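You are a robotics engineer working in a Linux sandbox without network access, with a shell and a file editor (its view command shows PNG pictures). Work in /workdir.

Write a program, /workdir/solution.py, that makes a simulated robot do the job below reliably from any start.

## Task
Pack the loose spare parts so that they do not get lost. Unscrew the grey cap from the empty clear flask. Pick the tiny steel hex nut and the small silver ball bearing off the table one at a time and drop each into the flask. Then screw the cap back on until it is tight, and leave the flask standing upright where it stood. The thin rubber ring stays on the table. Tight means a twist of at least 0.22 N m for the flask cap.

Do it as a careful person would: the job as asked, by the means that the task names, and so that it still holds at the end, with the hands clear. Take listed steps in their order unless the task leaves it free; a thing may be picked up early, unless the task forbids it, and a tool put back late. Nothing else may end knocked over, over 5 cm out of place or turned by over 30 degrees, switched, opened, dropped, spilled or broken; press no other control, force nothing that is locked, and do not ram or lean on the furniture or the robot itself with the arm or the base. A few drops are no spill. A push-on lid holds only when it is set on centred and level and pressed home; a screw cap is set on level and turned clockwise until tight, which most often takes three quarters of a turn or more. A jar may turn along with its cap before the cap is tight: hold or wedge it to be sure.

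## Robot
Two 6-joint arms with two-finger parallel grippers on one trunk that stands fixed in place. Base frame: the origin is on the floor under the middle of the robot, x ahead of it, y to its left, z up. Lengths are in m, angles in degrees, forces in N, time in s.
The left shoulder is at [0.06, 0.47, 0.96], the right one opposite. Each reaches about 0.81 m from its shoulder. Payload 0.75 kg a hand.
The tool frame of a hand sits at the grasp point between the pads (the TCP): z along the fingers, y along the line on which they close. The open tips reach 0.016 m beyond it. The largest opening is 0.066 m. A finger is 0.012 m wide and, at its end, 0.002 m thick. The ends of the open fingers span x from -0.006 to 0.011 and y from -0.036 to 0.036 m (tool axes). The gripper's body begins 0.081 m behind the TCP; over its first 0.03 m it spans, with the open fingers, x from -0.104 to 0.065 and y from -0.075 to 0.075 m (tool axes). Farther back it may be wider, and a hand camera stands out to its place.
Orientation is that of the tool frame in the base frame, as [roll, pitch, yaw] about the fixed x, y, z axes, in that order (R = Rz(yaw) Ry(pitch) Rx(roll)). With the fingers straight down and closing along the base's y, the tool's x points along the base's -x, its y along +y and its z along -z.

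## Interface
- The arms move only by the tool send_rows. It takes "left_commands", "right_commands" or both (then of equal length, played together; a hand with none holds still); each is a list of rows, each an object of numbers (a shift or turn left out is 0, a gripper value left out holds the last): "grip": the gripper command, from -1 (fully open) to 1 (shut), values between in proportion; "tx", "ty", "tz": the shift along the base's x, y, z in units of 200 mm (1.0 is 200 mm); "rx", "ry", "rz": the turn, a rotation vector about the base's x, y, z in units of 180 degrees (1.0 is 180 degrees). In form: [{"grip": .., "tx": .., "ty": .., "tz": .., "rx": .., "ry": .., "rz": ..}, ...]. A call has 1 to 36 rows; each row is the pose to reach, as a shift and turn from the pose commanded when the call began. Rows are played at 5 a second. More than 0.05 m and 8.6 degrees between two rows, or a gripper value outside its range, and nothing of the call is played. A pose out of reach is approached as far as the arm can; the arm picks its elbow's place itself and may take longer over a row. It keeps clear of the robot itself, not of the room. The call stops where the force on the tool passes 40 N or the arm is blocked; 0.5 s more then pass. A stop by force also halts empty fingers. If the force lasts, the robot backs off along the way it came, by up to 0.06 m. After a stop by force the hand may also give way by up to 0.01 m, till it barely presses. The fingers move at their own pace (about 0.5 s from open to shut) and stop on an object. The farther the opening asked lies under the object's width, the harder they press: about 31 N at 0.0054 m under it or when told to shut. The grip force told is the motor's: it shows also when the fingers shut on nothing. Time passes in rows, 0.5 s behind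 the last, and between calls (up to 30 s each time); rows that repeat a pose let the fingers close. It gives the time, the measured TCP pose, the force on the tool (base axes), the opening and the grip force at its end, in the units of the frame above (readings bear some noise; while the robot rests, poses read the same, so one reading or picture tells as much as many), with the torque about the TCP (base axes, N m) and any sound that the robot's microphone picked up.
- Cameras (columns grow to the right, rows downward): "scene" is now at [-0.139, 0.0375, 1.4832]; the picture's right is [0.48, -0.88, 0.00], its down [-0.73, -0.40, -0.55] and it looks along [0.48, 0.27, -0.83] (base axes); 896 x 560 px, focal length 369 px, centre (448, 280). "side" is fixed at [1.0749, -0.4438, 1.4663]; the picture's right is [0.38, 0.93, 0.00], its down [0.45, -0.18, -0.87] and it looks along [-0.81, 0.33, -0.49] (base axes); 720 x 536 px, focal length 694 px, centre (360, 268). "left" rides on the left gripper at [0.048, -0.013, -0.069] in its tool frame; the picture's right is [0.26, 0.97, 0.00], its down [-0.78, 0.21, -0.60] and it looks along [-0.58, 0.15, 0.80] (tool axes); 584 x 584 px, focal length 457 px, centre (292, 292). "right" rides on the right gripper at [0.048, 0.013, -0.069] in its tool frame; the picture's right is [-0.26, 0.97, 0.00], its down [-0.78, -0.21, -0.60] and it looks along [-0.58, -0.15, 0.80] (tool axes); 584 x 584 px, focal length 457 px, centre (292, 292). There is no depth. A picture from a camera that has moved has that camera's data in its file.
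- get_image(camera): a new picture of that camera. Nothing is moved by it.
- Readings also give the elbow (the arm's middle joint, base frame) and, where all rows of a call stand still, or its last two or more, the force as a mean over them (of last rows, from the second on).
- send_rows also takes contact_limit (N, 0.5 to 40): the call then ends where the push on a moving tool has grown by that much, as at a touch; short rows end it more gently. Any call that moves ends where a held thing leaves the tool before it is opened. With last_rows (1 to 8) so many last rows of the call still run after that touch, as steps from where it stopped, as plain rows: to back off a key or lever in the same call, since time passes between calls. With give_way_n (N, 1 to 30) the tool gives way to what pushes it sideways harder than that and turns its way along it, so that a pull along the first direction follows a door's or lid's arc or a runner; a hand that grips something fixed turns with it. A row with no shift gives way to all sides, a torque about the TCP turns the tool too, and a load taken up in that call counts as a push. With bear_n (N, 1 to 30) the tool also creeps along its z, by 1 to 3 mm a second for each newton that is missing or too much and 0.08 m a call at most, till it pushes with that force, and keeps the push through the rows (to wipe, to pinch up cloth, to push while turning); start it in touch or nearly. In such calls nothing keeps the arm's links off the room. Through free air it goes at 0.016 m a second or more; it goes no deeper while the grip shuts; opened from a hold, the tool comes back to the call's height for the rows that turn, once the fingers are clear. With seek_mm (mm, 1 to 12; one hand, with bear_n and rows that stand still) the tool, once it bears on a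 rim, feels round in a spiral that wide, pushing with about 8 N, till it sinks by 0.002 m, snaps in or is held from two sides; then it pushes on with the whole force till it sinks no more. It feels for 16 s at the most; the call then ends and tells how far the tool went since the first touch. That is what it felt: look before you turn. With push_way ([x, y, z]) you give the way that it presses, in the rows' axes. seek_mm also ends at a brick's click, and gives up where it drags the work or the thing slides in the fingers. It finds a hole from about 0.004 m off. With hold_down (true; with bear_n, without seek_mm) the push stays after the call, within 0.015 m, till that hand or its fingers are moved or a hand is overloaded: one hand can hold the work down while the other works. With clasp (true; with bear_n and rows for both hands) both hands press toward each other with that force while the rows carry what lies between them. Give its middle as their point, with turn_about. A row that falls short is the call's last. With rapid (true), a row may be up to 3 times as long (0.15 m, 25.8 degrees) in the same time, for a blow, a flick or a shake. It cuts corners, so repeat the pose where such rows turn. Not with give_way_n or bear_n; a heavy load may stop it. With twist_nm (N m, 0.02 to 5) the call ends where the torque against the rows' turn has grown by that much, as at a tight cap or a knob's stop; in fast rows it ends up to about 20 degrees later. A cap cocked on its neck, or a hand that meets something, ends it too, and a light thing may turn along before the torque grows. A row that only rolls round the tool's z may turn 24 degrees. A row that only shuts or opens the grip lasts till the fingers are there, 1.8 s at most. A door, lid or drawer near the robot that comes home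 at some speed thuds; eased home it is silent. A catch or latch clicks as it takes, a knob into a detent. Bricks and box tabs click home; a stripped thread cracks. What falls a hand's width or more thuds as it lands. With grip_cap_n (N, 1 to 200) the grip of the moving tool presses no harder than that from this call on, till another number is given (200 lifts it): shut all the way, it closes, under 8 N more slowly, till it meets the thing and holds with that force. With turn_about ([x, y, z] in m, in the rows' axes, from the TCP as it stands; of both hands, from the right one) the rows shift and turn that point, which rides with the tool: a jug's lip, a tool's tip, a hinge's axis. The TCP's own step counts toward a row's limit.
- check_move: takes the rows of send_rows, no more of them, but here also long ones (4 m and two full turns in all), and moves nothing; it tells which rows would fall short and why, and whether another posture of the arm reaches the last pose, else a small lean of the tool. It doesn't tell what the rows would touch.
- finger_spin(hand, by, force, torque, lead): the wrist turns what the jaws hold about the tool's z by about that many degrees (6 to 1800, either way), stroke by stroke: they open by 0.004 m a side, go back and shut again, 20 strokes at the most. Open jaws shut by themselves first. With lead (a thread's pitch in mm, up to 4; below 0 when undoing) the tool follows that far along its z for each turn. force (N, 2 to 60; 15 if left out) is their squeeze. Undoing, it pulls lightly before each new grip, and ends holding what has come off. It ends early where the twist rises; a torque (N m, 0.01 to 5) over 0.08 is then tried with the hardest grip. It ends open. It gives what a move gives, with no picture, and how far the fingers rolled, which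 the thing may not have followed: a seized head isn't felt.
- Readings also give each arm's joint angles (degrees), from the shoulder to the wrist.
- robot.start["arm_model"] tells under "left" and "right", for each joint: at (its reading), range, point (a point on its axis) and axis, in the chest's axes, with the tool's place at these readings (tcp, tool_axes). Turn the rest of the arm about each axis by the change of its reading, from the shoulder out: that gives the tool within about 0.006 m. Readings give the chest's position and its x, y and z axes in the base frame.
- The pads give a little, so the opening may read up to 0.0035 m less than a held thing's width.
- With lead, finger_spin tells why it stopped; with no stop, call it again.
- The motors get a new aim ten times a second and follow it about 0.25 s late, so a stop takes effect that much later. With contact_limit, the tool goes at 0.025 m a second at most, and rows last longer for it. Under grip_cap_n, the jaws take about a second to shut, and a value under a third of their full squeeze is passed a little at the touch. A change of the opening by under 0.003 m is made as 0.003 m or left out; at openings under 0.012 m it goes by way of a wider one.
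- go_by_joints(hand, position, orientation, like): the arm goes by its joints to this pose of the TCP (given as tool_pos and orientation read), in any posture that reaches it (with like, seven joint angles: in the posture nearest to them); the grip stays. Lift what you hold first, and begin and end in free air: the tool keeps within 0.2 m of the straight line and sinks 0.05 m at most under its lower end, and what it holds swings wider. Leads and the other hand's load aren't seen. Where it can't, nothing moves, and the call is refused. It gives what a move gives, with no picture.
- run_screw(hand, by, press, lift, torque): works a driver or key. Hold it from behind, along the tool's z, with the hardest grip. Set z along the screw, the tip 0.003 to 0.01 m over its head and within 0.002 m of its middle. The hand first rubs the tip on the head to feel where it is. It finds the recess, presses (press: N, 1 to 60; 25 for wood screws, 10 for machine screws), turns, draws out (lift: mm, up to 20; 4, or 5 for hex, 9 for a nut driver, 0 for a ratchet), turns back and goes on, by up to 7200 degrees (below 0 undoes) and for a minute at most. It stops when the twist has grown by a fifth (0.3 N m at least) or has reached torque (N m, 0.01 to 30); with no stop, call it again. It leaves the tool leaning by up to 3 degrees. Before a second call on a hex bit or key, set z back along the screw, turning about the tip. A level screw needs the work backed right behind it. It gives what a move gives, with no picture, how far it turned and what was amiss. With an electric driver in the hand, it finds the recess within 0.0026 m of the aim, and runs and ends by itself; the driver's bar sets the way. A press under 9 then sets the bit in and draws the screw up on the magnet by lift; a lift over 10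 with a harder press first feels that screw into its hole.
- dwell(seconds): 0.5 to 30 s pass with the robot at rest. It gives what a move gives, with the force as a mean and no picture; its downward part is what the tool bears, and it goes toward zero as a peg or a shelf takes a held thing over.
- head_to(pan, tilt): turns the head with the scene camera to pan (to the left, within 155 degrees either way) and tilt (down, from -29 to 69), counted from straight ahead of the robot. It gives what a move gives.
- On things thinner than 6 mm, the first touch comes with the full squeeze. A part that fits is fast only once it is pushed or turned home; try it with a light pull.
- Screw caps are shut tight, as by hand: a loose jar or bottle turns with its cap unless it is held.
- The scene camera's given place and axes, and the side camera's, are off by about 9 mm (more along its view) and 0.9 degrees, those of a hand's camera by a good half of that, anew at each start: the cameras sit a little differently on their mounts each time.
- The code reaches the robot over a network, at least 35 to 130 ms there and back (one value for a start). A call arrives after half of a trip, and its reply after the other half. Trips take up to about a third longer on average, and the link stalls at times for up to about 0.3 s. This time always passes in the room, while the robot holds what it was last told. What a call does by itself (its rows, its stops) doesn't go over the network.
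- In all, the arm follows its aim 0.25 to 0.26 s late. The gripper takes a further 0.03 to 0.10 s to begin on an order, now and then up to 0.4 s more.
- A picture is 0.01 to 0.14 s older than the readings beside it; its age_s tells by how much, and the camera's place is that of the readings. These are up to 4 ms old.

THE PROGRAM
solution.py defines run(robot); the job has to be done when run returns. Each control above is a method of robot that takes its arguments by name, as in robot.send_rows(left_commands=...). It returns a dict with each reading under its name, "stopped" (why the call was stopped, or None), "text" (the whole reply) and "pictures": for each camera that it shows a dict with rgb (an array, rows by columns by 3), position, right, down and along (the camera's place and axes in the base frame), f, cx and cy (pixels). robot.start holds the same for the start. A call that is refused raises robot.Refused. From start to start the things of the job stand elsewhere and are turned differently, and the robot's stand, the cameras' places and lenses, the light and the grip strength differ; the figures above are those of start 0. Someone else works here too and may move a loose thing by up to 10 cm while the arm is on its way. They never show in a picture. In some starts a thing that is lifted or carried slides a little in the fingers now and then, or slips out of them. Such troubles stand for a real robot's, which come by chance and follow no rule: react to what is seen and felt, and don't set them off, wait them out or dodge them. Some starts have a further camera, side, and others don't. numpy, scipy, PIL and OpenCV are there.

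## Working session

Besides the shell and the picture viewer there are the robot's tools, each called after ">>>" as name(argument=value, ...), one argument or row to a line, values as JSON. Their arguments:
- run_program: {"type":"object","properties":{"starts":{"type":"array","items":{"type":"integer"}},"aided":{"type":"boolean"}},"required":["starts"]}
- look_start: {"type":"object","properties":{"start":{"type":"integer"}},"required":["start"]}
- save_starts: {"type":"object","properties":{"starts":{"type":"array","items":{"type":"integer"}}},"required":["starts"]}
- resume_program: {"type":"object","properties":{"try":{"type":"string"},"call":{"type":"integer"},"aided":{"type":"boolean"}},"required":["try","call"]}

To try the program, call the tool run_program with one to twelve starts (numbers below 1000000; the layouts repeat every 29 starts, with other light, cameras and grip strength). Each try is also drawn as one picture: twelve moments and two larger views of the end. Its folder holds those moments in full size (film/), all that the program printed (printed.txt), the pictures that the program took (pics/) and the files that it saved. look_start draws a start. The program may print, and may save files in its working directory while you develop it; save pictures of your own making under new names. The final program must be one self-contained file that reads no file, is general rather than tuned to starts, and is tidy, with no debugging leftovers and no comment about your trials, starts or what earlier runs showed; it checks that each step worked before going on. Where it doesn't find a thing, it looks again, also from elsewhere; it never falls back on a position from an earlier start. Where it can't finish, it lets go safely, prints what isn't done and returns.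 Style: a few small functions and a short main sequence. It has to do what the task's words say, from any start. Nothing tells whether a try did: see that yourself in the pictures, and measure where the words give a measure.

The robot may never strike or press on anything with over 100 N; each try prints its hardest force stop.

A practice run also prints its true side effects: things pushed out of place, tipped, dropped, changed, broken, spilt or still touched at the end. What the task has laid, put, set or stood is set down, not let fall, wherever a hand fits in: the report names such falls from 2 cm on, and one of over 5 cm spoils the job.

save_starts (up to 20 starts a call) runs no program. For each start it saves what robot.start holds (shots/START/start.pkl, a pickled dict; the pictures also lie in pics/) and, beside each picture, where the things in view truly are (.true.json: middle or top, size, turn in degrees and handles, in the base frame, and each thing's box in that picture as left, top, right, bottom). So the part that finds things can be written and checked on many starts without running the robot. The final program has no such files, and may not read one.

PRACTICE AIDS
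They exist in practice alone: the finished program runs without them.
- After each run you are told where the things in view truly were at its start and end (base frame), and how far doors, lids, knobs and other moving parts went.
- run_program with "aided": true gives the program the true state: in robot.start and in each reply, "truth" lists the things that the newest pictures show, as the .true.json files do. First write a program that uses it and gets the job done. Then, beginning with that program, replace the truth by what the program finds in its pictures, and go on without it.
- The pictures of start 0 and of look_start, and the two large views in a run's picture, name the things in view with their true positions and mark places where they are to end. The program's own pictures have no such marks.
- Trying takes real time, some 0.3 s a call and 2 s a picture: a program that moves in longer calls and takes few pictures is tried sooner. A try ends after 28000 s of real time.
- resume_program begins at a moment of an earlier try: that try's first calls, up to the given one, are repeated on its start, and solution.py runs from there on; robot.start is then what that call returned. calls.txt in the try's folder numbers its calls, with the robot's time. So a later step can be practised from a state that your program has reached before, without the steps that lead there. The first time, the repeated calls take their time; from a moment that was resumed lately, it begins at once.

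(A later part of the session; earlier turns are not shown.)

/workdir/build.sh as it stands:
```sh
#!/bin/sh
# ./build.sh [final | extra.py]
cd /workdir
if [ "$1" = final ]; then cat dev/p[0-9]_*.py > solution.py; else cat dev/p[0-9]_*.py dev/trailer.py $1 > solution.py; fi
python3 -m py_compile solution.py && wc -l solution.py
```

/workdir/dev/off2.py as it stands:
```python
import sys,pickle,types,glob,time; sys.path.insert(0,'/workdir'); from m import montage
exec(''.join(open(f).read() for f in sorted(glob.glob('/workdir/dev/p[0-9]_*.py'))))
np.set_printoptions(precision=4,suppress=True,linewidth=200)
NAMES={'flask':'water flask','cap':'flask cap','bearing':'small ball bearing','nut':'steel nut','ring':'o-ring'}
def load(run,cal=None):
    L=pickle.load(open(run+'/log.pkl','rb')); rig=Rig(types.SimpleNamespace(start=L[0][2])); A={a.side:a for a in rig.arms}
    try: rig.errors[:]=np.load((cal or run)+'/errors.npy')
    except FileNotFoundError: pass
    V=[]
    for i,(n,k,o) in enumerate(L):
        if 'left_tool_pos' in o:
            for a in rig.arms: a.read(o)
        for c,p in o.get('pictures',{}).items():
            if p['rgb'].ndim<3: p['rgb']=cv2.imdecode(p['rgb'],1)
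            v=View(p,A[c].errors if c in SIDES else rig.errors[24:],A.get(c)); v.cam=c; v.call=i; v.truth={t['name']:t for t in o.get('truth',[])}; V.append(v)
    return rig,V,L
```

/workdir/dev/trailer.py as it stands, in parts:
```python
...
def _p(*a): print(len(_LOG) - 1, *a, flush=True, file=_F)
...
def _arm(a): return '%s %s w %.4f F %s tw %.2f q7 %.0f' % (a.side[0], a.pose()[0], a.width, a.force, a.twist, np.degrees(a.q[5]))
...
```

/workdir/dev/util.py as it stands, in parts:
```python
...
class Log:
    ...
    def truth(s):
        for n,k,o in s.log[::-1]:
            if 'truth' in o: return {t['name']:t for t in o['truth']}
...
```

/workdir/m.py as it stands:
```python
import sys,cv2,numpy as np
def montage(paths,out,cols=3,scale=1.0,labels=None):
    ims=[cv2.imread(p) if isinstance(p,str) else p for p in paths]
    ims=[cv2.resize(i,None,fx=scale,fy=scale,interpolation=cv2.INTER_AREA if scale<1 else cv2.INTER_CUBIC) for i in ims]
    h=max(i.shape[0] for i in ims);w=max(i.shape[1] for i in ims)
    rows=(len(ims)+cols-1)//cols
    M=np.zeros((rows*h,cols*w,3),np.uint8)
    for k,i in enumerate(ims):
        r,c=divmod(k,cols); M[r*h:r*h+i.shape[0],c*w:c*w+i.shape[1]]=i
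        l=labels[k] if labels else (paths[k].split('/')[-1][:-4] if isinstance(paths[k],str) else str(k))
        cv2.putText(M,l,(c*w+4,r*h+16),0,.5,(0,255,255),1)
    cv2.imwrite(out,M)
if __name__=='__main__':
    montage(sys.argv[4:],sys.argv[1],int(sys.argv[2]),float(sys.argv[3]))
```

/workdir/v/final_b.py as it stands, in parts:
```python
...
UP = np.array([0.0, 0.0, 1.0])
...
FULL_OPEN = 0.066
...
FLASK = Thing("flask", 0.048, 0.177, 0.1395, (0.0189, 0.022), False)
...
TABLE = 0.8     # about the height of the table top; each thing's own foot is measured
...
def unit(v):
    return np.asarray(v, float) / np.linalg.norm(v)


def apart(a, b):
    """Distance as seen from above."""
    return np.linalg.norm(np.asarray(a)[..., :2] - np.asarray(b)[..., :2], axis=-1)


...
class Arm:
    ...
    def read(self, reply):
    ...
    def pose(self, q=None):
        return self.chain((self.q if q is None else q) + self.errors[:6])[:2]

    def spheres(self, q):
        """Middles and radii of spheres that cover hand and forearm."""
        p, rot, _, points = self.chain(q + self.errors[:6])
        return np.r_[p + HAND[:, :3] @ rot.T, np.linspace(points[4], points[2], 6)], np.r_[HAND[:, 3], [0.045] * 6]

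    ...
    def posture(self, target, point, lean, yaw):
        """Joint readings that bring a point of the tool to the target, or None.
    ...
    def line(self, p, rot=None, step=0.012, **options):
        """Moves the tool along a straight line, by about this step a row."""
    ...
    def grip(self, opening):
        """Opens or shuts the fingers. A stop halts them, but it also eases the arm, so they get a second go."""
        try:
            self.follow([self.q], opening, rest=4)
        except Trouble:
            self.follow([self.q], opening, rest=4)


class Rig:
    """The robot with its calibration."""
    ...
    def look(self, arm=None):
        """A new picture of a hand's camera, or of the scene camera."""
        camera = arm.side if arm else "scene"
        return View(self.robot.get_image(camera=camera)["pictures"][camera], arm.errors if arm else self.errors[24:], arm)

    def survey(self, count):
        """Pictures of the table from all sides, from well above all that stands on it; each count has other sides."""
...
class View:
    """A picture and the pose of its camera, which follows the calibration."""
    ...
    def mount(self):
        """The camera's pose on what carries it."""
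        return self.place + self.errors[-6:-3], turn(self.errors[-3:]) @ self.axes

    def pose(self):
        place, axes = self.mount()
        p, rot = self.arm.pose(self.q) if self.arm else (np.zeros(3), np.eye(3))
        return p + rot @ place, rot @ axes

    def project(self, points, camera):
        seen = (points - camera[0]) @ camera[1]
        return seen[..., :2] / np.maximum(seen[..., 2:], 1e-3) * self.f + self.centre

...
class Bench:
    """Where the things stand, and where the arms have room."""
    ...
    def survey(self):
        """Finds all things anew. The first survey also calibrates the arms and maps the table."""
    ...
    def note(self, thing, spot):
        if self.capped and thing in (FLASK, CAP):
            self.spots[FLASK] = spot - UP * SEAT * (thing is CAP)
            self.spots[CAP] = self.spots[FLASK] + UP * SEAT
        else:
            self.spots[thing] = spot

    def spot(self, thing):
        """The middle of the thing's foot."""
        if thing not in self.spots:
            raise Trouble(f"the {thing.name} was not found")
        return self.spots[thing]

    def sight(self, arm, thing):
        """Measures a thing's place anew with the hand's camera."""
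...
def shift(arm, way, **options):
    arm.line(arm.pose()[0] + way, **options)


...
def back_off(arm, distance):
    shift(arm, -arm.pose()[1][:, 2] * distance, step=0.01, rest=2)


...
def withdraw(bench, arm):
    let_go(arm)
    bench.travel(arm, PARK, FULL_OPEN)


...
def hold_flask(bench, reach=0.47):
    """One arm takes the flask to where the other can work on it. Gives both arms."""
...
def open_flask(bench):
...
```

>>> run_program(
  starts=[5827],
  aided=true,
)

```text
start 5827: the program ran to its end; ended at 382 s after 195 calls; force stops 1, the hardest at 40 N; side effects: none; picture: runs/041_start5827/film.png
truly, at the start (base frame, m): water flask middle [0.345, -0.059, 0.887], turned -75.0 degrees; small ball bearing middle [0.298, 0.024, 0.804], turned 138.0 degrees; steel nut middle [0.455, -0.206, 0.802], turned -42.0 degrees; flask cap middle [0.345, -0.059, 0.959], turned -75.0 degrees
truly, at the end (base frame, m): water flask middle [0.342, -0.054, 0.887], turned -76.0 degrees; small ball bearing middle [0.343, -0.045, 0.818], turned -87.0 degrees; steel nut middle [0.343, -0.068, 0.806], turned 18.0 degrees
The job is done.
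```

```bash
cd /workdir; cat > dev/x4.py <<'E'

def _MAIN(robot):
    s = robot.start
    print({k: s[k] for k in ('time', 'left_tool_pos', 'left_orientation', 'left_wrist_force', 'left_wrist_torque', 'left_grip_width', 'left_grasp_force', 'stopped') if k in s})
    o = robot.get_image(camera='scene'); o2 = robot.get_image(camera='left')
    for t in o.get('truth', []):
        if 'flask' in t['name']: print(t['name'], t['centre'], t['foot_top_z'], 'tilt', t['tilt'])
E
./build.sh dev/x4.py
```

```text
1063 solution.py
```

>>> resume_program(
  try="runs/040_start5827",
  call=187,
  aided=true,
)

```text
start 5827: the program ran to its end; ended at 364 s after 2 calls; force stops 0; side effects: water flask is still touched; picture: runs/042_start5827/film.png
truly, at the start (base frame, m): water flask middle [0.345, -0.059, 0.887], turned -75.0 degrees; small ball bearing middle [0.298, 0.024, 0.804], turned 138.0 degrees; steel nut middle [0.455, -0.206, 0.802], turned -42.0 degrees; flask cap middle [0.345, -0.059, 0.959], turned -75.0 degrees
truly, at the end (base frame, m): water flask middle [0.348, -0.114, 0.887], turned -77.0 degrees; small ball bearing middle [0.35, -0.111, 0.823], turned 87.0 degrees; steel nut middle [0.349, -0.112, 0.807], turned -10.0 degrees; flask cap middle [0.348, -0.115, 0.96], turned -46.0 degrees; o-ring middle [0.58, -0.274, 0.801], turned -90.0 degrees
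{'time': 364.1, 'left_tool_pos': [0.3639, -0.1095, 0.8901], 'left_orientation': [-165.6, 80.4, 133.3], 'left_wrist_force': [1.1, -1.1, 0.2], 'left_wrist_torque': [0.13, 0.06, -0.02], 'left_grip_width': 0.0432, 'left_grasp_force': 29.1, 'stopped': None}
water flask [0.348, -0.114, 0.887] [0.8, 0.975] tilt 1
flask cap [0.348, -0.115, 0.96] [0.941, 0.978] tilt 1
```

>>> resume_program(
  try="runs/040_start5827",
  call=189,
  aided=true,
)

```text
start 5827: the program ran to its end; ended at 368 s after 2 calls; force stops 0; side effects: water flask is still touched; picture: runs/043_start5827/film.png
truly, at the start (base frame, m): water flask middle [0.345, -0.059, 0.887], turned -75.0 degrees; small ball bearing middle [0.298, 0.024, 0.804], turned 138.0 degrees; steel nut middle [0.455, -0.206, 0.802], turned -42.0 degrees; flask cap middle [0.345, -0.059, 0.959], turned -75.0 degrees
truly, at the end (base frame, m): water flask middle [0.34, -0.048, 0.888], turned -74.0 degrees; small ball bearing middle [0.347, -0.058, 0.825], turned 83.0 degrees; flask cap middle [0.33, -0.031, 0.958], turned -42.0 degrees
{'time': 368.1, 'left_tool_pos': [0.3582, -0.0485, 0.9159], 'left_orientation': [-162.7, 80.6, 138.7], 'left_wrist_force': [8.8, -14.4, -3.6], 'left_wrist_torque': [0.33, 0.15, -0.09], 'left_grip_width': 0.041, 'left_grasp_force': 28.6, 'stopped': None}
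water flask [0.34, -0.049, 0.888] [0.797, 0.98] tilt 16
flask cap [0.33, -0.031, 0.958] [0.933, 0.983] tilt 16
```

>>> resume_program(
  try="runs/040_start5827",
  call=190,
  aided=true,
)

```text
start 5827: the program ran to its end; ended at 371 s after 2 calls; force stops 0; side effects: water flask is still touched; picture: runs/044_start5827/film.png
truly, at the start (base frame, m): water flask middle [0.345, -0.059, 0.887], turned -75.0 degrees; small ball bearing middle [0.298, 0.024, 0.804], turned 138.0 degrees; steel nut middle [0.455, -0.206, 0.802], turned -42.0 degrees; flask cap middle [0.345, -0.059, 0.959], turned -75.0 degrees
truly, at the end (base frame, m): water flask middle [0.341, -0.052, 0.888], turned -74.0 degrees; small ball bearing middle [0.348, -0.06, 0.825], turned 83.0 degrees; flask cap middle [0.332, -0.036, 0.959], turned -42.0 degrees
{'time': 370.3, 'left_tool_pos': [0.3598, -0.052, 0.9162], 'left_orientation': [-159.9, 83.3, 141.1], 'left_wrist_force': [-4.9, 10.4, 13.8], 'left_wrist_torque': [0.52, 0.18, -0.1], 'left_grip_width': 0.041, 'left_grasp_force': 28.6, 'stopped': None}
water flask [0.341, -0.052, 0.888] [0.797, 0.98] tilt 15
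flask cap [0.332, -0.036, 0.958] [0.934, 0.983] tilt 15
```

>>> resume_program(
  try="runs/040_start5827",
  call=191,
  aided=true,
)

```text
start 5827: the program ran to its end; ended at 373 s after 2 calls; force stops 0; side effects: water flask is still touched; picture: runs/045_start5827/film.png
truly, at the start (base frame, m): water flask middle [0.345, -0.059, 0.887], turned -75.0 degrees; small ball bearing middle [0.298, 0.024, 0.804], turned 138.0 degrees; steel nut middle [0.455, -0.206, 0.802], turned -42.0 degrees; flask cap middle [0.345, -0.059, 0.959], turned -75.0 degrees
truly, at the end (base frame, m): water flask middle [0.342, -0.053, 0.888], turned -74.0 degrees; small ball bearing middle [0.348, -0.061, 0.825], turned 84.0 degrees; flask cap middle [0.333, -0.038, 0.959], turned -42.0 degrees
{'time': 372.6, 'left_tool_pos': [0.3607, -0.0533, 0.916], 'left_orientation': [-156.8, 83.6, 144.5], 'left_wrist_force': [-5.7, 12.9, 26.6], 'left_wrist_torque': [0.1, -0.04, -0.06], 'left_grip_width': 0.041, 'left_grasp_force': 28.5, 'stopped': None}
water flask [0.342, -0.053, 0.888] [0.797, 0.98] tilt 14
flask cap [0.333, -0.038, 0.959] [0.935, 0.983] tilt 14
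```

>>> resume_program(
  try="runs/040_start5827",
  call=192,
  aided=true,
)

```text
start 5827: the program ran to its end; ended at 375 s after 2 calls; force stops 0; side effects: water flask is still touched; picture: runs/046_start5827/film.png
truly, at the start (base frame, m): water flask middle [0.345, -0.059, 0.887], turned -75.0 degrees; small ball bearing middle [0.298, 0.024, 0.804], turned 138.0 degrees; steel nut middle [0.455, -0.206, 0.802], turned -42.0 degrees; flask cap middle [0.345, -0.059, 0.959], turned -75.0 degrees
truly, at the end (base frame, m): water flask middle [0.338, -0.049, 0.888], turned -74.0 degrees; small ball bearing middle [0.346, -0.059, 0.825], turned 83.0 degrees; flask cap middle [0.328, -0.032, 0.958], turned -42.0 degrees
{'time': 374.2, 'left_tool_pos': [0.3567, -0.0499, 0.9153], 'left_orientation': [-164.7, 79.4, 136.6], 'left_wrist_force': [5.6, -7.0, -6.1], 'left_wrist_torque': [-0.4, -0.35, -0.06], 'left_grip_width': 0.041, 'left_grasp_force': 28.3, 'stopped': None}
water flask [0.338, -0.049, 0.888] [0.797, 0.98] tilt 16
flask cap [0.328, -0.032, 0.958] [0.933, 0.983] tilt 16
```

>>> resume_program(
  try="runs/040_start5827",
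  call=193,
  aided=true,
)

```text
start 5827: the program ran to its end; ended at 376 s after 2 calls; force stops 0; side effects: water flask/cap is still touched; picture: runs/047_start5827/film.png
truly, at the start (base frame, m): water flask middle [0.345, -0.059, 0.887], turned -75.0 degrees; small ball bearing middle [0.298, 0.024, 0.804], turned 138.0 degrees; steel nut middle [0.455, -0.206, 0.802], turned -42.0 degrees; flask cap middle [0.345, -0.059, 0.959], turned -75.0 degrees
truly, at the end (base frame, m): water flask middle [0.334, -0.04, 0.887], turned -74.0 degrees; small ball bearing middle [0.344, -0.056, 0.825], turned 78.0 degrees; flask cap middle [0.32, -0.016, 0.954], turned -41.0 degrees
{'time': 376.0, 'left_tool_pos': [0.3563, -0.0501, 0.9168], 'left_orientation': [-164.3, 79.5, 137.0], 'left_wrist_force': [4.7, -5.8, -10.7], 'left_wrist_torque': [-0.38, -0.27, -0.04], 'left_grip_width': 0.066, 'left_grasp_force': 0.1, 'stopped': None}
water flask [0.334, -0.04, 0.887] [0.796, 0.978] tilt 23
flask cap [0.32, -0.016, 0.954] [0.926, 0.981] tilt 23
```

```bash
cd /workdir; ls runs/042_start5827/pics runs/045_start5827/pics; python3 - <<'E'
import glob,json,cv2,numpy as np,sys
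sys.path.insert(0,'.')
from m import montage
ims=[];lab=[]
for r in '042','045','047':
    ims.append(cv2.imread(sorted(glob.glob(f'runs/{r}_start5827/pics/*_left.png'))[-1])); lab.append(r)
for r in '042','045','047':
    f=sorted(glob.glob(f'runs/{r}_start5827/pics/*_scene.png'))[-1]
    c=json.load(open(f[:-4]+'.json')); R=np.array([c['right'],c['down'],c['along']]); y=R@(np.array([.34,-.06,.9])-c['position']); u,v=(y[:2]/y[2]*c['f']+[c['cx'],c['cy']]).astype(int)
    ims.append(cv2.resize(cv2.imread(f)[v-73:v+73,u-73:u+73],None,fx=4,fy=4,interpolation=cv2.INTER_CUBIC)); lab.append(r)
montage(ims,'chk5827.png',3,.8,lab)
E
grep -h -B3 "set_down" runs/0[23]*/log.txt runs/041*/log.txt | grep -E "set_down" | awk '$3>4 {printf "%s ",$3} END{print "of",NR}'
```

```text
runs/042_start5827/pics:
223_scene.json
223_scene.png
224_left.json
224_left.png

runs/045_start5827/pics:
228_scene.json
228_scene.png
229_left.json
229_left.png
15.9 16.1 9.4 15.8 13.1 10.9 13.5 8.8 19.7 10.6 8.1 7.7 9.1 8.7 8.0 8.7 7.3 7.0 9.6 16.7 10.4 4.4 16.1 17.8 9.8 17.0 13.1 8.4 9.3 13.9 9.7 13.9 16.9 of 373
```

View /workdir/chk5827.png

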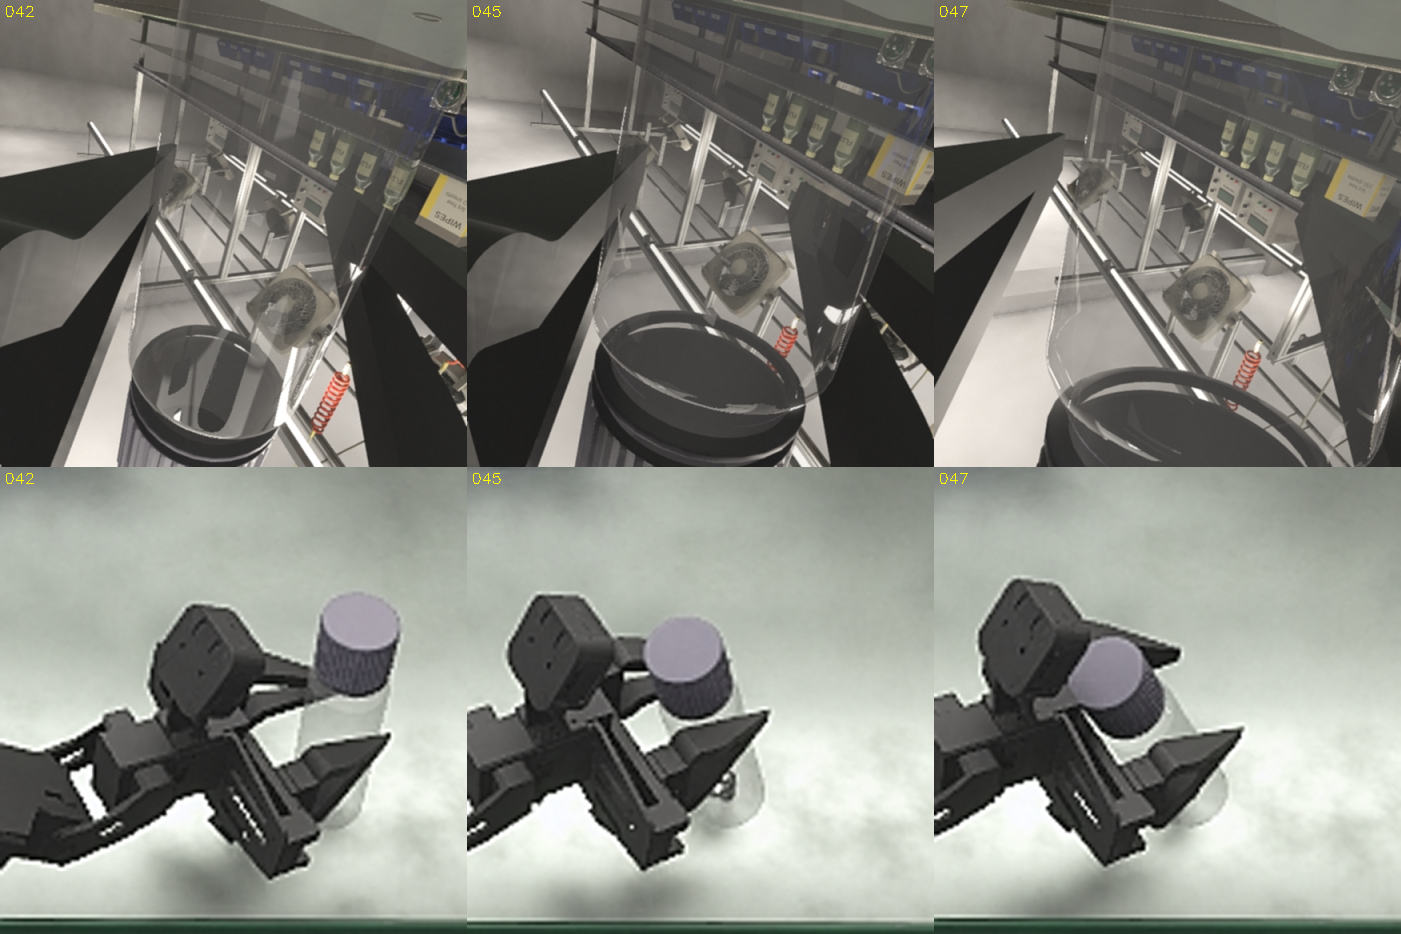

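```bash
cd /workdir; cat > dev/x5.py <<'E'

def _MAIN(robot):
    b = Bench(Rig(robot)); b.survey()
    def pic(h, tag):
        b.rig.look(); b.rig.look(h); t = _T['water flask']
        _p('PIC', tag, t['centre'], 'tilt', t['tilt'], _arm(h)); return t
    for phase in 0, 1:
        h, w = hold_flask(b); pic(h, 'start')
        for slide, sign in (0.008, 1), (0.014, -1):
            h.grip(FULL_OPEN); shift(h, UP * slide); h.grip(0); shift(h, -UP * 0.003); pic(h, 'slid')
            p0, rot = h.pose(); way = unit(rot[:, 2] * [1, 1, 0]) * sign
            for d in 0.02, 0.04, 0.01, -0.02, -0.04, -0.01, 0.004:
                h.line(p0 + way * d - UP * 0.003, rot, step=0.005); t = pic(h, 'd %.3f' % (d * sign))
            if t['tilt'] > 9: return
        h.grip(FULL_OPEN); back_off(h, 0.06); h.load = None; b.sight(h, FLASK); withdraw(b, h)
        if phase == 0: open_flask(b)
E
./build.sh dev/x5.py
```

```text
1072 solution.py
```

>>> run_program(
  starts=[5827,5814],
  aided=true,
)

```text
start 5827: the program ran to its end; ended at 326 s after 225 calls; force stops 0; side effects: none; picture: runs/048_start5827/film.png
truly, at the start (base frame, m): water flask middle [0.345, -0.059, 0.887], turned -75.0 degrees; small ball bearing middle [0.298, 0.024, 0.804], turned 138.0 degrees; steel nut middle [0.455, -0.206, 0.802], turned -42.0 degrees; flask cap middle [0.345, -0.059, 0.959], turned -75.0 degrees
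truly, at the end (base frame, m): water flask middle [0.354, -0.115, 0.887], turned -71.0 degrees; small ball bearing middle [0.298, 0.024, 0.804], turned 138.0 degrees; steel nut middle [0.455, -0.206, 0.802], turned -42.0 degrees; flask cap middle [0.387, -0.358, 0.818], turned 44.0 degrees

start 5814: the program ran to its end; ended at 324 s after 227 calls; force stops 0; side effects: none; picture: runs/048_start5814/film.png
truly, at the start (base frame, m): water flask middle [0.411, 0.133, 0.887], turned -49.0 degrees; small ball bearing middle [0.463, 0.239, 0.804], turned 30.0 degrees; steel nut middle [0.501, -0.045, 0.802], turned -42.0 degrees; flask cap middle [0.411, 0.133, 0.959], turned -49.0 degrees
truly, at the end (base frame, m): water flask middle [0.372, 0.118, 0.887], turned -42.0 degrees; small ball bearing middle [0.463, 0.239, 0.804], turned 30.0 degrees; steel nut middle [0.501, -0.045, 0.802], turned -42.0 degrees; flask cap middle [0.365, 0.356, 0.818], turned 134.0 degrees
```

```bash
cd /workdir; grep -h PIC runs/048_start5827/log.txt | sed 's/ tw.*//; s/  */ /g' | cut -c1-130 | head -18;  grep -h PIC runs/048_start5814/log.txt | sed 's/.*tilt//' | awk '{printf "%s ",$1}'; python3 - <<'E'
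exec(open('dev/off2.py').read())
ims=[];lab=[]
for run in 'runs/048_start5827','runs/048_start5814':
    rig,V,L=load(run); calls=[int(l.split()[0]) for l in open(run+'/log.txt') if 'PIC' in l]
    for k in (0,3,6,11,14,17,20,23,28,31):
        v=[v for v in V if v.call==calls[k]][0]; ims.append(v.rgb[...,::-1].copy()); lab.append('%d t%d'%(k,v.truth['water flask']['tilt'] if 'water flask' in v.truth else -1))
montage(ims,'held.png',5,.5,lab)
E
```

```text
59 PIC start [0.353, -0.111, 0.887] tilt 0 l [ 0.3555 -0.1081 0.8891] w 0.0458 F [-7.9 13.6 7.5]
65 PIC slid [0.352, -0.113, 0.887] tilt 1 l [ 0.3551 -0.1105 0.901 ] w 0.0456 F [-8.1 16.1 5.8]
68 PIC d 0.020 [0.361, -0.132, 0.887] tilt 1 l [ 0.3645 -0.1292 0.9005] w 0.0458 F [-9.4 17.1 5.9]
71 PIC d 0.040 [0.371, -0.15, 0.887] tilt 1 l [ 0.3739 -0.1467 0.9006] w 0.0458 F [-9.6 18.9 5. ]
74 PIC d 0.010 [0.357, -0.123, 0.887] tilt 1 l [ 0.3602 -0.1204 0.9007] w 0.0458 F [ 9.4 -18.7 -9.1]
77 PIC d -0.020 [0.344, -0.095, 0.887] tilt 1 l [ 0.3473 -0.0923 0.901 ] w 0.0458 F [ 8.6 -15.8 -7.9]
80 PIC d -0.040 [0.333, -0.078, 0.887] tilt 1 l [ 0.3365 -0.0754 0.9008] w 0.0458 F [ 9.4 -15.1 -9. ]
83 PIC d -0.010 [0.346, -0.105, 0.887] tilt 1 l [ 0.3495 -0.1023 0.9007] w 0.0458 F [-8.4 15.6 5. ]
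86 PIC d 0.004 [0.355, -0.117, 0.887] tilt 0 l [ 0.3582 -0.1142 0.9003] w 0.0458 F [-10.3 16.9 6.4]
92 PIC slid [0.357, -0.116, 0.887] tilt 1 l [ 0.3605 -0.1148 0.9126] w 0.0449 F [-7.6 16.2 5.6]
95 PIC d -0.020 [0.348, -0.099, 0.887] tilt 0 l [ 0.3518 -0.0976 0.9126] w 0.0449 F [ 8.6 -16.4 -4. ]
98 PIC d -0.040 [0.339, -0.081, 0.887] tilt 1 l [ 0.3426 -0.0796 0.9128] w 0.0449 F [ 8.1 -15.1 -2.8]
101 PIC d -0.010 [0.349, -0.104, 0.887] tilt 0 l [ 0.3554 -0.1056 0.9129] w 0.0432 F [-9.4 16.1 6.4]
104 PIC d 0.020 [0.364, -0.132, 0.887] tilt 0 l [ 0.37 -0.1338 0.9129] w 0.0432 F [-8.7 17.5 6.9]
107 PIC d 0.040 [0.372, -0.149, 0.887] tilt 0 l [ 0.3785 -0.151 0.9127] w 0.0432 F [-9.6 18.3 7.5]
110 PIC d 0.010 [0.359, -0.123, 0.887] tilt 0 l [ 0.3653 -0.1254 0.9128] w 0.0432 F [ 8.9 -17. -6.8]
113 PIC d -0.004 [0.354, -0.109, 0.887] tilt 0 l [ 0.3601 -0.1114 0.9128] w 0.0432 F [ 8.9 -14.5 -8.4]
165 PIC start [0.354, -0.112, 0.887] tilt 0 l [ 0.3581 -0.1121 0.8881] w 0.0442 F [-4.7 6.9 5.3]
1 0 1 1 0 0 0 1 3 0 0 0 0 0 1 0 0 0 0 0 1 0 0 1 1 1 0 0 0 0 0 0 0 0 
```

View /workdir/held.png

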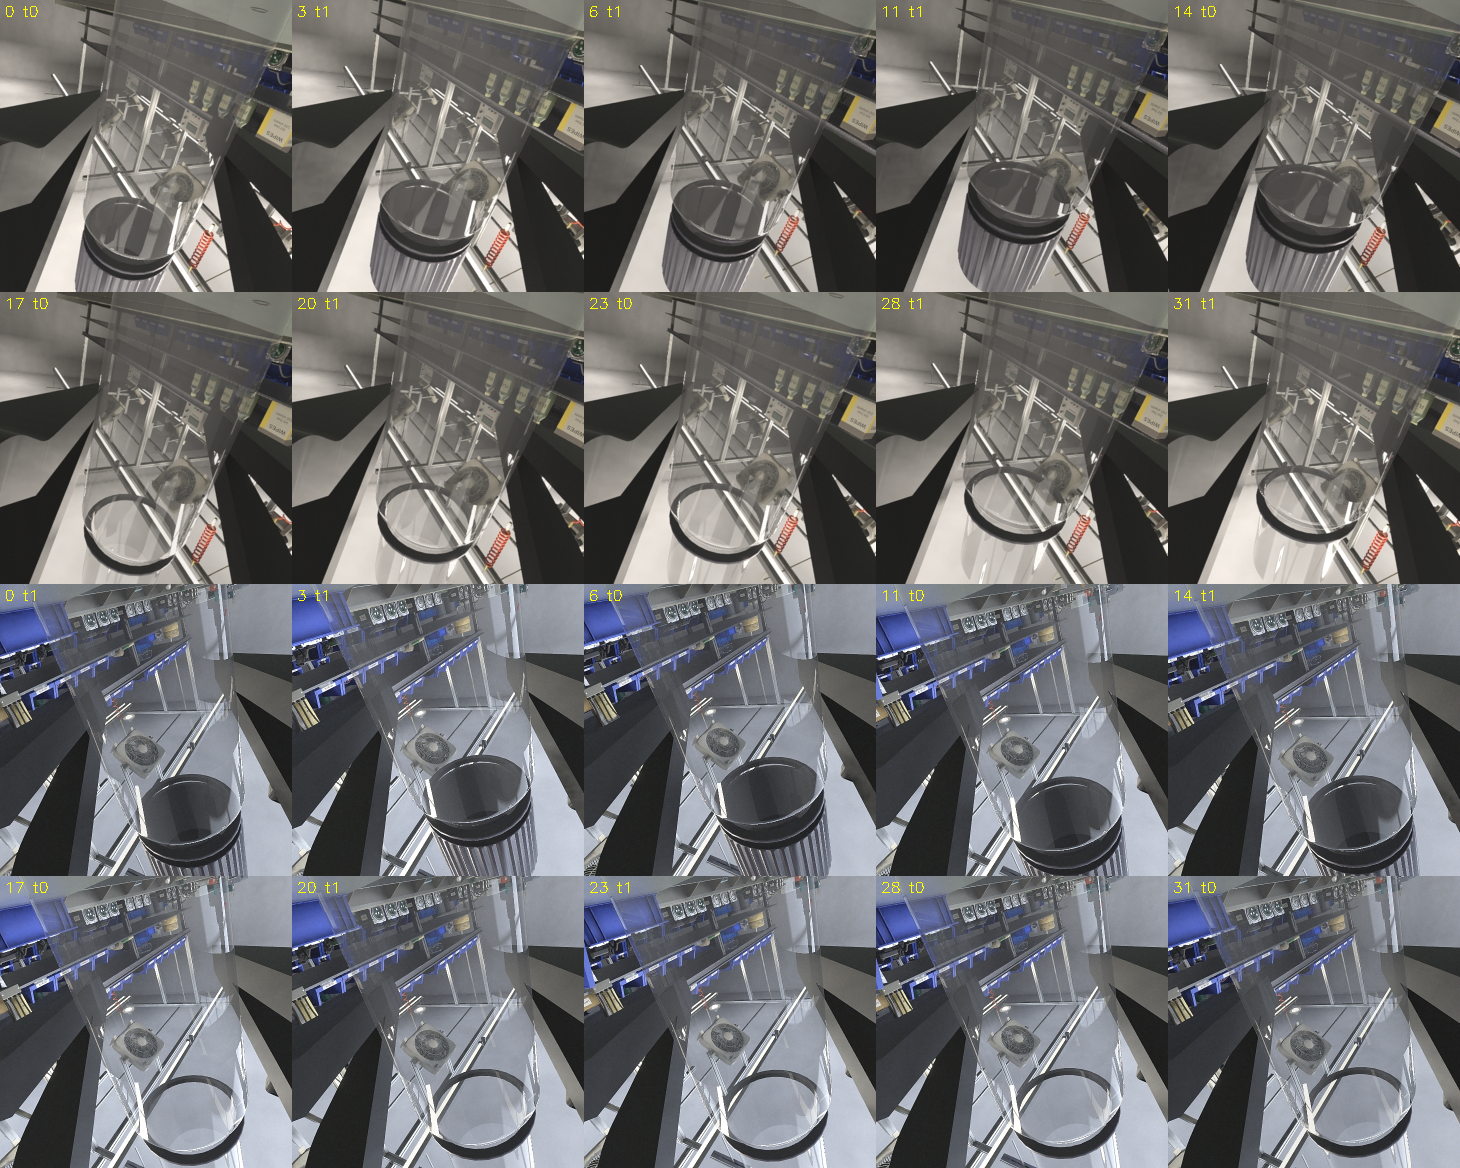

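```bash
cd /workdir; cat > dev/x6.py <<'E'

def _MAIN(robot):
    b = Bench(Rig(robot)); b.survey(); rng = np.random.default_rng(int(abs(b.spot(FLASK)[0]) * 1e4))
    for phase in 0, 1:
        h, w = hold_flask(b); f = b.spot(FLASK)
        for lean in 74, 67, 60, 70, 81, 87, 93, 98, 88:
            h.grip(FULL_OPEN); height = rng.uniform(0.087 if lean < 85 else 0.1, 0.113); deep = rng.uniform(-0.012, 0.006)
            q = h.posture(f + UP * height, np.array([0.0025, 0, deep]), np.radians(lean), 0)
            if q is None: _p('NOIK', lean, apart(f, h.shoulder)); continue
            m, r = h.spheres(q); low = (m[:, 2] - r).min() - TABLE
            if low < 0.004: _p('LOW', lean, height, low); continue
            h.line(*h.pose(q), step=0.005); h.grip(0.051); h.grip(0.045); h.grip(0)
            b.rig.look(); b.rig.look(h); t = _T['water flask']; f = np.r_[t['centre'][:2], f[2]]
            _p('PIC', lean, 'h %.3f deep %.3f low %.3f' % (height, deep, low), 'tilt', t['tilt'], np.degrees(h.q).round(), _arm(h))
        h.grip(FULL_OPEN); back_off(h, 0.06); h.load = None; withdraw(b, h); b.note(FLASK, f)
        if phase == 0: open_flask(b)
E
./build.sh dev/x6.py
```

```text
1072 solution.py
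```

>>> run_program(
  starts=[5827,5814,5805,303,2918,707],
  aided=true,
)

```text
start 5827: the program ran to its end; ended at 436 s after 255 calls; force stops 0; side effects: water flask was pushed out of place; picture: runs/049_start5827/film.png
truly, at the start (base frame, m): water flask middle [0.345, -0.059, 0.887], turned -75.0 degrees; small ball bearing middle [0.298, 0.024, 0.804], turned 138.0 degrees; steel nut middle [0.455, -0.206, 0.802], turned -42.0 degrees; flask cap middle [0.345, -0.059, 0.959], turned -75.0 degrees
truly, at the end (base frame, m): water flask middle [0.287, -0.145, 0.887], turned -94.0 degrees; small ball bearing middle [0.298, 0.024, 0.804], turned 138.0 degrees; steel nut middle [0.455, -0.206, 0.802], turned -42.0 degrees; flask cap middle [0.385, -0.352, 0.818], turned 47.0 degrees

start 5814: the program ran to its end; ended at 382 s after 228 calls; force stops 0; side effects: none; picture: runs/049_start5814/film.png
truly, at the start (base frame, m): water flask middle [0.411, 0.133, 0.887], turned -49.0 degrees; small ball bearing middle [0.463, 0.239, 0.804], turned 30.0 degrees; steel nut middle [0.501, -0.045, 0.802], turned -42.0 degrees; flask cap middle [0.411, 0.133, 0.959], turned -49.0 degrees
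truly, at the end (base frame, m): water flask middle [0.377, 0.123, 0.887], turned -44.0 degrees; small ball bearing middle [0.463, 0.239, 0.804], turned 30.0 degrees; steel nut middle [0.501, -0.045, 0.802], turned -42.0 degrees; flask cap middle [0.359, 0.358, 0.818], turned 136.0 degrees

start 5805: the program ran to its end; ended at 414 s after 245 calls; force stops 0; side effects: water flask was pushed out of place; picture: runs/049_start5805/film.png
truly, at the start (base frame, m): water flask middle [0.604, -0.107, 0.887], turned -172.0 degrees; small ball bearing middle [0.512, 0.113, 0.804], turned -37.0 degrees; steel nut middle [0.659, -0.201, 0.802], turned 126.0 degrees; flask cap middle [0.604, -0.107, 0.959], turned -172.0 degrees
truly, at the end (base frame, m): water flask middle [0.4, 0.127, 0.887], turned -141.0 degrees; small ball bearing middle [0.512, 0.113, 0.804], turned -37.0 degrees; steel nut middle [0.659, -0.201, 0.802], turned 126.0 degrees; flask cap middle [0.439, 0.285, 0.818], turned 24.0 degrees

start 303: the program ran to its end; ended at 413 s after 240 calls; force stops 0; side effects: none; picture: runs/049_start303/film.png
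truly, at the start (base frame, m): water flask middle [0.265, -0.089, 0.887], turned -106.0 degrees; small ball bearing middle [0.245, 0.017, 0.804], turned -169.0 degrees; steel nut middle [0.294, -0.206, 0.802], turned -83.0 degrees; flask cap middle [0.265, -0.089, 0.959], turned -106.0 degrees; o-ring middle [0.466, -0.3, 0.801], turned -90.0 degrees
truly, at the end (base frame, m): water flask middle [0.326, -0.092, 0.887], turned -102.0 degrees; small ball bearing middle [0.245, 0.017, 0.804], turned -169.0 degrees; steel nut middle [0.294, -0.206, 0.802], turned -83.0 degrees; o-ring middle [0.466, -0.3, 0.801], turned -90.0 degrees; flask cap middle [0.444, -0.223, 0.818], turned 68.0 degrees

start 2918: the program ran to its end; ended at 415 s after 237 calls; force stops 0; side effects: none; picture: runs/049_start2918/film.png
truly, at the start (base frame, m): water flask middle [0.301, 0.095, 0.887], turned 97.0 degrees; small ball bearing middle [0.371, 0.252, 0.804], turned -81.0 degrees; steel nut middle [0.555, -0.065, 0.802], turned -135.0 degrees; flask cap middle [0.301, 0.095, 0.959], turned 97.0 degrees
truly, at the end (base frame, m): water flask middle [0.31, 0.127, 0.887], turned 91.0 degrees; small ball bearing middle [0.371, 0.252, 0.804], turned -81.0 degrees; steel nut middle [0.555, -0.065, 0.802], turned -135.0 degrees; flask cap middle [0.489, 0.329, 0.818], turned -75.0 degrees

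start 707: the program ran to its end; ended at 394 s after 238 calls; force stops 0; side effects: water flask was pushed out of place; picture: runs/049_start707/film.png
truly, at the start (base frame, m): water flask middle [0.525, -0.066, 0.887], turned 142.0 degrees; small ball bearing middle [0.554, 0.082, 0.804], turned 49.0 degrees; steel nut middle [0.572, -0.169, 0.802], turned 156.0 degrees; flask cap middle [0.525, -0.066, 0.959], turned 142.0 degrees
truly, at the end (base frame, m): water flask middle [0.385, -0.125, 0.887], turned 140.0 degrees; small ball bearing middle [0.554, 0.082, 0.804], turned 49.0 degrees; flask cap middle [0.391, -0.29, 0.818], turned -75.0 degrees
```

```bash
cd /workdir; grep -h -E "NOIK|LOW" runs/049*/log.txt | cut -d' ' -f2- | cut -c1-40 | sort | tr '\n' ';'; echo; grep -h "PIC" runs/049_start5805/log.txt | head -9| sed 's/ [lr] \[.*\] w/ w/; s/ tw.*//; s/  */ /g'
cat > dev/mkheld.py <<'E'
exec(open('dev/off2.py').read())
import json
D=[]
for run in sorted(glob.glob('runs/04[89]_start*')):
    rig,V,L=load(run); P=[l.split() for l in open(run+'/log.txt') if 'PIC' in l]
    for k,l in enumerate(P):
        if '048' in run and k%4: continue
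        v=[v for v in V if v.call==int(l[0])][0]; p,rot=v.arm.pose(v.q)
        D.append(dict(rgb=v.rgb,f=v.f,centre=v.centre,mount=v.mount(),lean=np.arccos(-rot[2,2]),tilt=int(l[l.index('tilt')+1]),run=run,call=v.call,width=2*v.fingers[0][0][1],p=p,rot=rot))
rig,V,L=load('runs/041_start5827'); a=rig.arms[0]; v0=[v for v in V if v.cam=='left'][3]
for r,lean in ('042',81),('045',68),('043',65):
    f=sorted(glob.glob(f'runs/{r}_start5827/pics/*_left.png'))[-1]
    D.append(dict(rgb=cv2.imread(f)[...,::-1].copy(),f=v0.f,centre=v0.centre,mount=v0.mount(),lean=np.radians(lean),tilt=0,run=r,call=0,width=.041,p=None,rot=None))
pickle.dump(D,open('held.pkl','wb')); print(len(D))
E
python3 dev/mkheld.py
cat > dev/t35.py <<'E'
exec(open('dev/off2.py').read())
D=pickle.load(open('held.pkl','rb'))
def mk(d):
    v=View.__new__(View); v.rgb=d['rgb']; v.grey=cv2.cvtColor(v.rgb,cv2.COLOR_RGB2GRAY); v.f=d['f']; v.centre=d['centre']; v.mount=lambda:d['mount']; return v
def collar(view,T=.0015,R=(0.0189,0.022),dl=.0005,soft=.25,blur=1.5):
    light=np.log(cv2.GaussianBlur(np.float32(view.grey),(0,0),blur)+10)
    middles=np.float32(np.stack(np.meshgrid(np.arange(-.06,-.01,.001),[0],np.arange(-.032,.016,.001)),-1).reshape(-1,1,3))
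    a=np.linspace(0,2*np.pi,40,endpoint=False)[:,None]; cam=[np.float32(c) for c in view.mount()]; fits=[]
    for lean in np.radians(np.arange(50,111,2.5)):
        up,ahead=np.array([-np.sin(lean),0,-np.cos(lean)]),np.array([-np.cos(lean),0,np.sin(lean)])
        out=np.cos(a)*ahead+np.sin(a)*[0,1,0]; score=0
        for r,way in zip(R,(-1,1)):
            lights=[]
            for gap in dl,-dl:
                px=np.float32(view.project(middles+np.float32(out*(r+way*gap)-up*way*T*np.sign(np.cos(a))),cam))
                lights.append(cv2.remap(light,px,None,cv2.INTER_LINEAR,borderMode=cv2.BORDER_REPLICATE))
            score=score+np.tanh((lights[0]-lights[1])/soft).mean(axis=1)/2
        fits.append((score.max(),lean,middles[score.argmax(),0]))
    return max(fits,key=lambda f:f[0]),fits
def draw(v,lean,m):
    im=v.rgb[...,::-1].copy(); a=np.linspace(0,2*np.pi,40)[:,None]; up,ahead=np.array([-np.sin(lean),0,-np.cos(lean)]),np.array([-np.cos(lean),0,np.sin(lean)])
    for r in .0189,.022:
        for px in v.project(m+r*(np.cos(a)*ahead+np.sin(a)*[0,1,0]),v.mount()): cv2.circle(im,tuple(np.int32(px).tolist()),2,(0,255,0),-1)
    return im
if __name__=='__main__':
    E=[];ims=[];lab=[];t=time.time()
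    for k,d in enumerate(D):
        v=mk(d); (s,lean,m),fits=collar(v); e=np.degrees(lean-d['lean']); E.append((np.degrees(d['lean']),e,s,d['tilt']))
        if abs(e)>5 or k>=len(D)-3: ims.append(draw(v,lean,m)); lab.append('%d L%.0f e%.0f s%.2f t%d'%(k,np.degrees(d['lean']),e,s,d['tilt']))
    E=np.array(E); print('time',(time.time()-t)/len(D),'bad',len(ims))
    for lo in range(55,100,8): m=(E[:,0]>=lo)&(E[:,0]<lo+8); print(lo,m.sum(),'err',np.percentile(E[m,1],[0,10,50,90,100]).round(1),'score',np.percentile(E[m,2],[0,10,50]).round(2),'tilt max',E[m,3].max())
    montage(ims[-20:],'held.png',5,.5,lab[-20:])
E
python3 dev/t35.py
```

```text
NOIK 60 0.6723548170423114;
64 PIC 74 h 0.107 deep -0.011 low 0.058 tilt 0 [ 60. 46. 76. 2. -14. 3.] w 0.0427 F [ 1.2 0.8 -2.4]
71 PIC 67 h 0.101 deep -0.002 low 0.067 tilt 1 [60. 43. 77. 0. -5. 4.] w 0.0459 F [ 3.5 7.9 -1. ]
78 PIC 60 h 0.098 deep -0.001 low 0.075 tilt 1 [60. 44. 73. 1. 6. 4.] w 0.0462 F [ -9.3 -17.1 3.3]
85 PIC 70 h 0.101 deep -0.000 low 0.062 tilt 2 [ 59. 44. 79. -0. -11. 5.] w 0.0462 F [-1.2 0.2 4.6]
92 PIC 81 h 0.106 deep -0.012 low 0.046 tilt 1 [ 59. 48. 79. 3. -25. 2.] w 0.0427 F [-6.3 -9.1 3.7]
99 PIC 87 h 0.104 deep -0.012 low 0.035 tilt 0 [ 59. 50. 79. 2. -34. 2.] w 0.0427 F [-1. -3.1 6.6]
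106 PIC 93 h 0.109 deep -0.006 low 0.032 tilt 1 [ 59. 51. 81. 3. -42. 1.] w 0.0435 F [ 0.1 -0.5 4. ]
113 PIC 98 h 0.104 deep 0.003 low 0.019 tilt 1 [ 59. 54. 82. 3. -51. 2.] w 0.0464 F [1.4 2.9 2.2]
120 PIC 88 h 0.106 deep -0.006 low 0.037 tilt 2 [ 59. 49. 81. 3. -35. 1.] w 0.0437 F [ 2. 4. -3.4]
128
time 0.5413271877914667 bad 25
55 11 err [-0.4 -0.3  2.3 15.6 22.4] score [0.24 0.25 0.37] tilt max 4.0
63 26 err [-5.  -2.1  0.2  3.   4.7] score [0.31 0.33 0.39] tilt max 2.0
71 12 err [-1.6  0.7  3.4  5.8 36.4] score [0.34 0.35 0.44] tilt max 1.0
79 32 err [-3.7 -1.6  2.7  6.3 11.3] score [0.32 0.36 0.42] tilt max 3.0
87 35 err [-3.3 -2.3  1.7  5.4  9.7] score [0.37 0.39 0.45] tilt max 3.0
95 12 err [-1.  -0.8  2.1  9.5 11.8] score [0.35 0.36 0.49] tilt max 2.0
```

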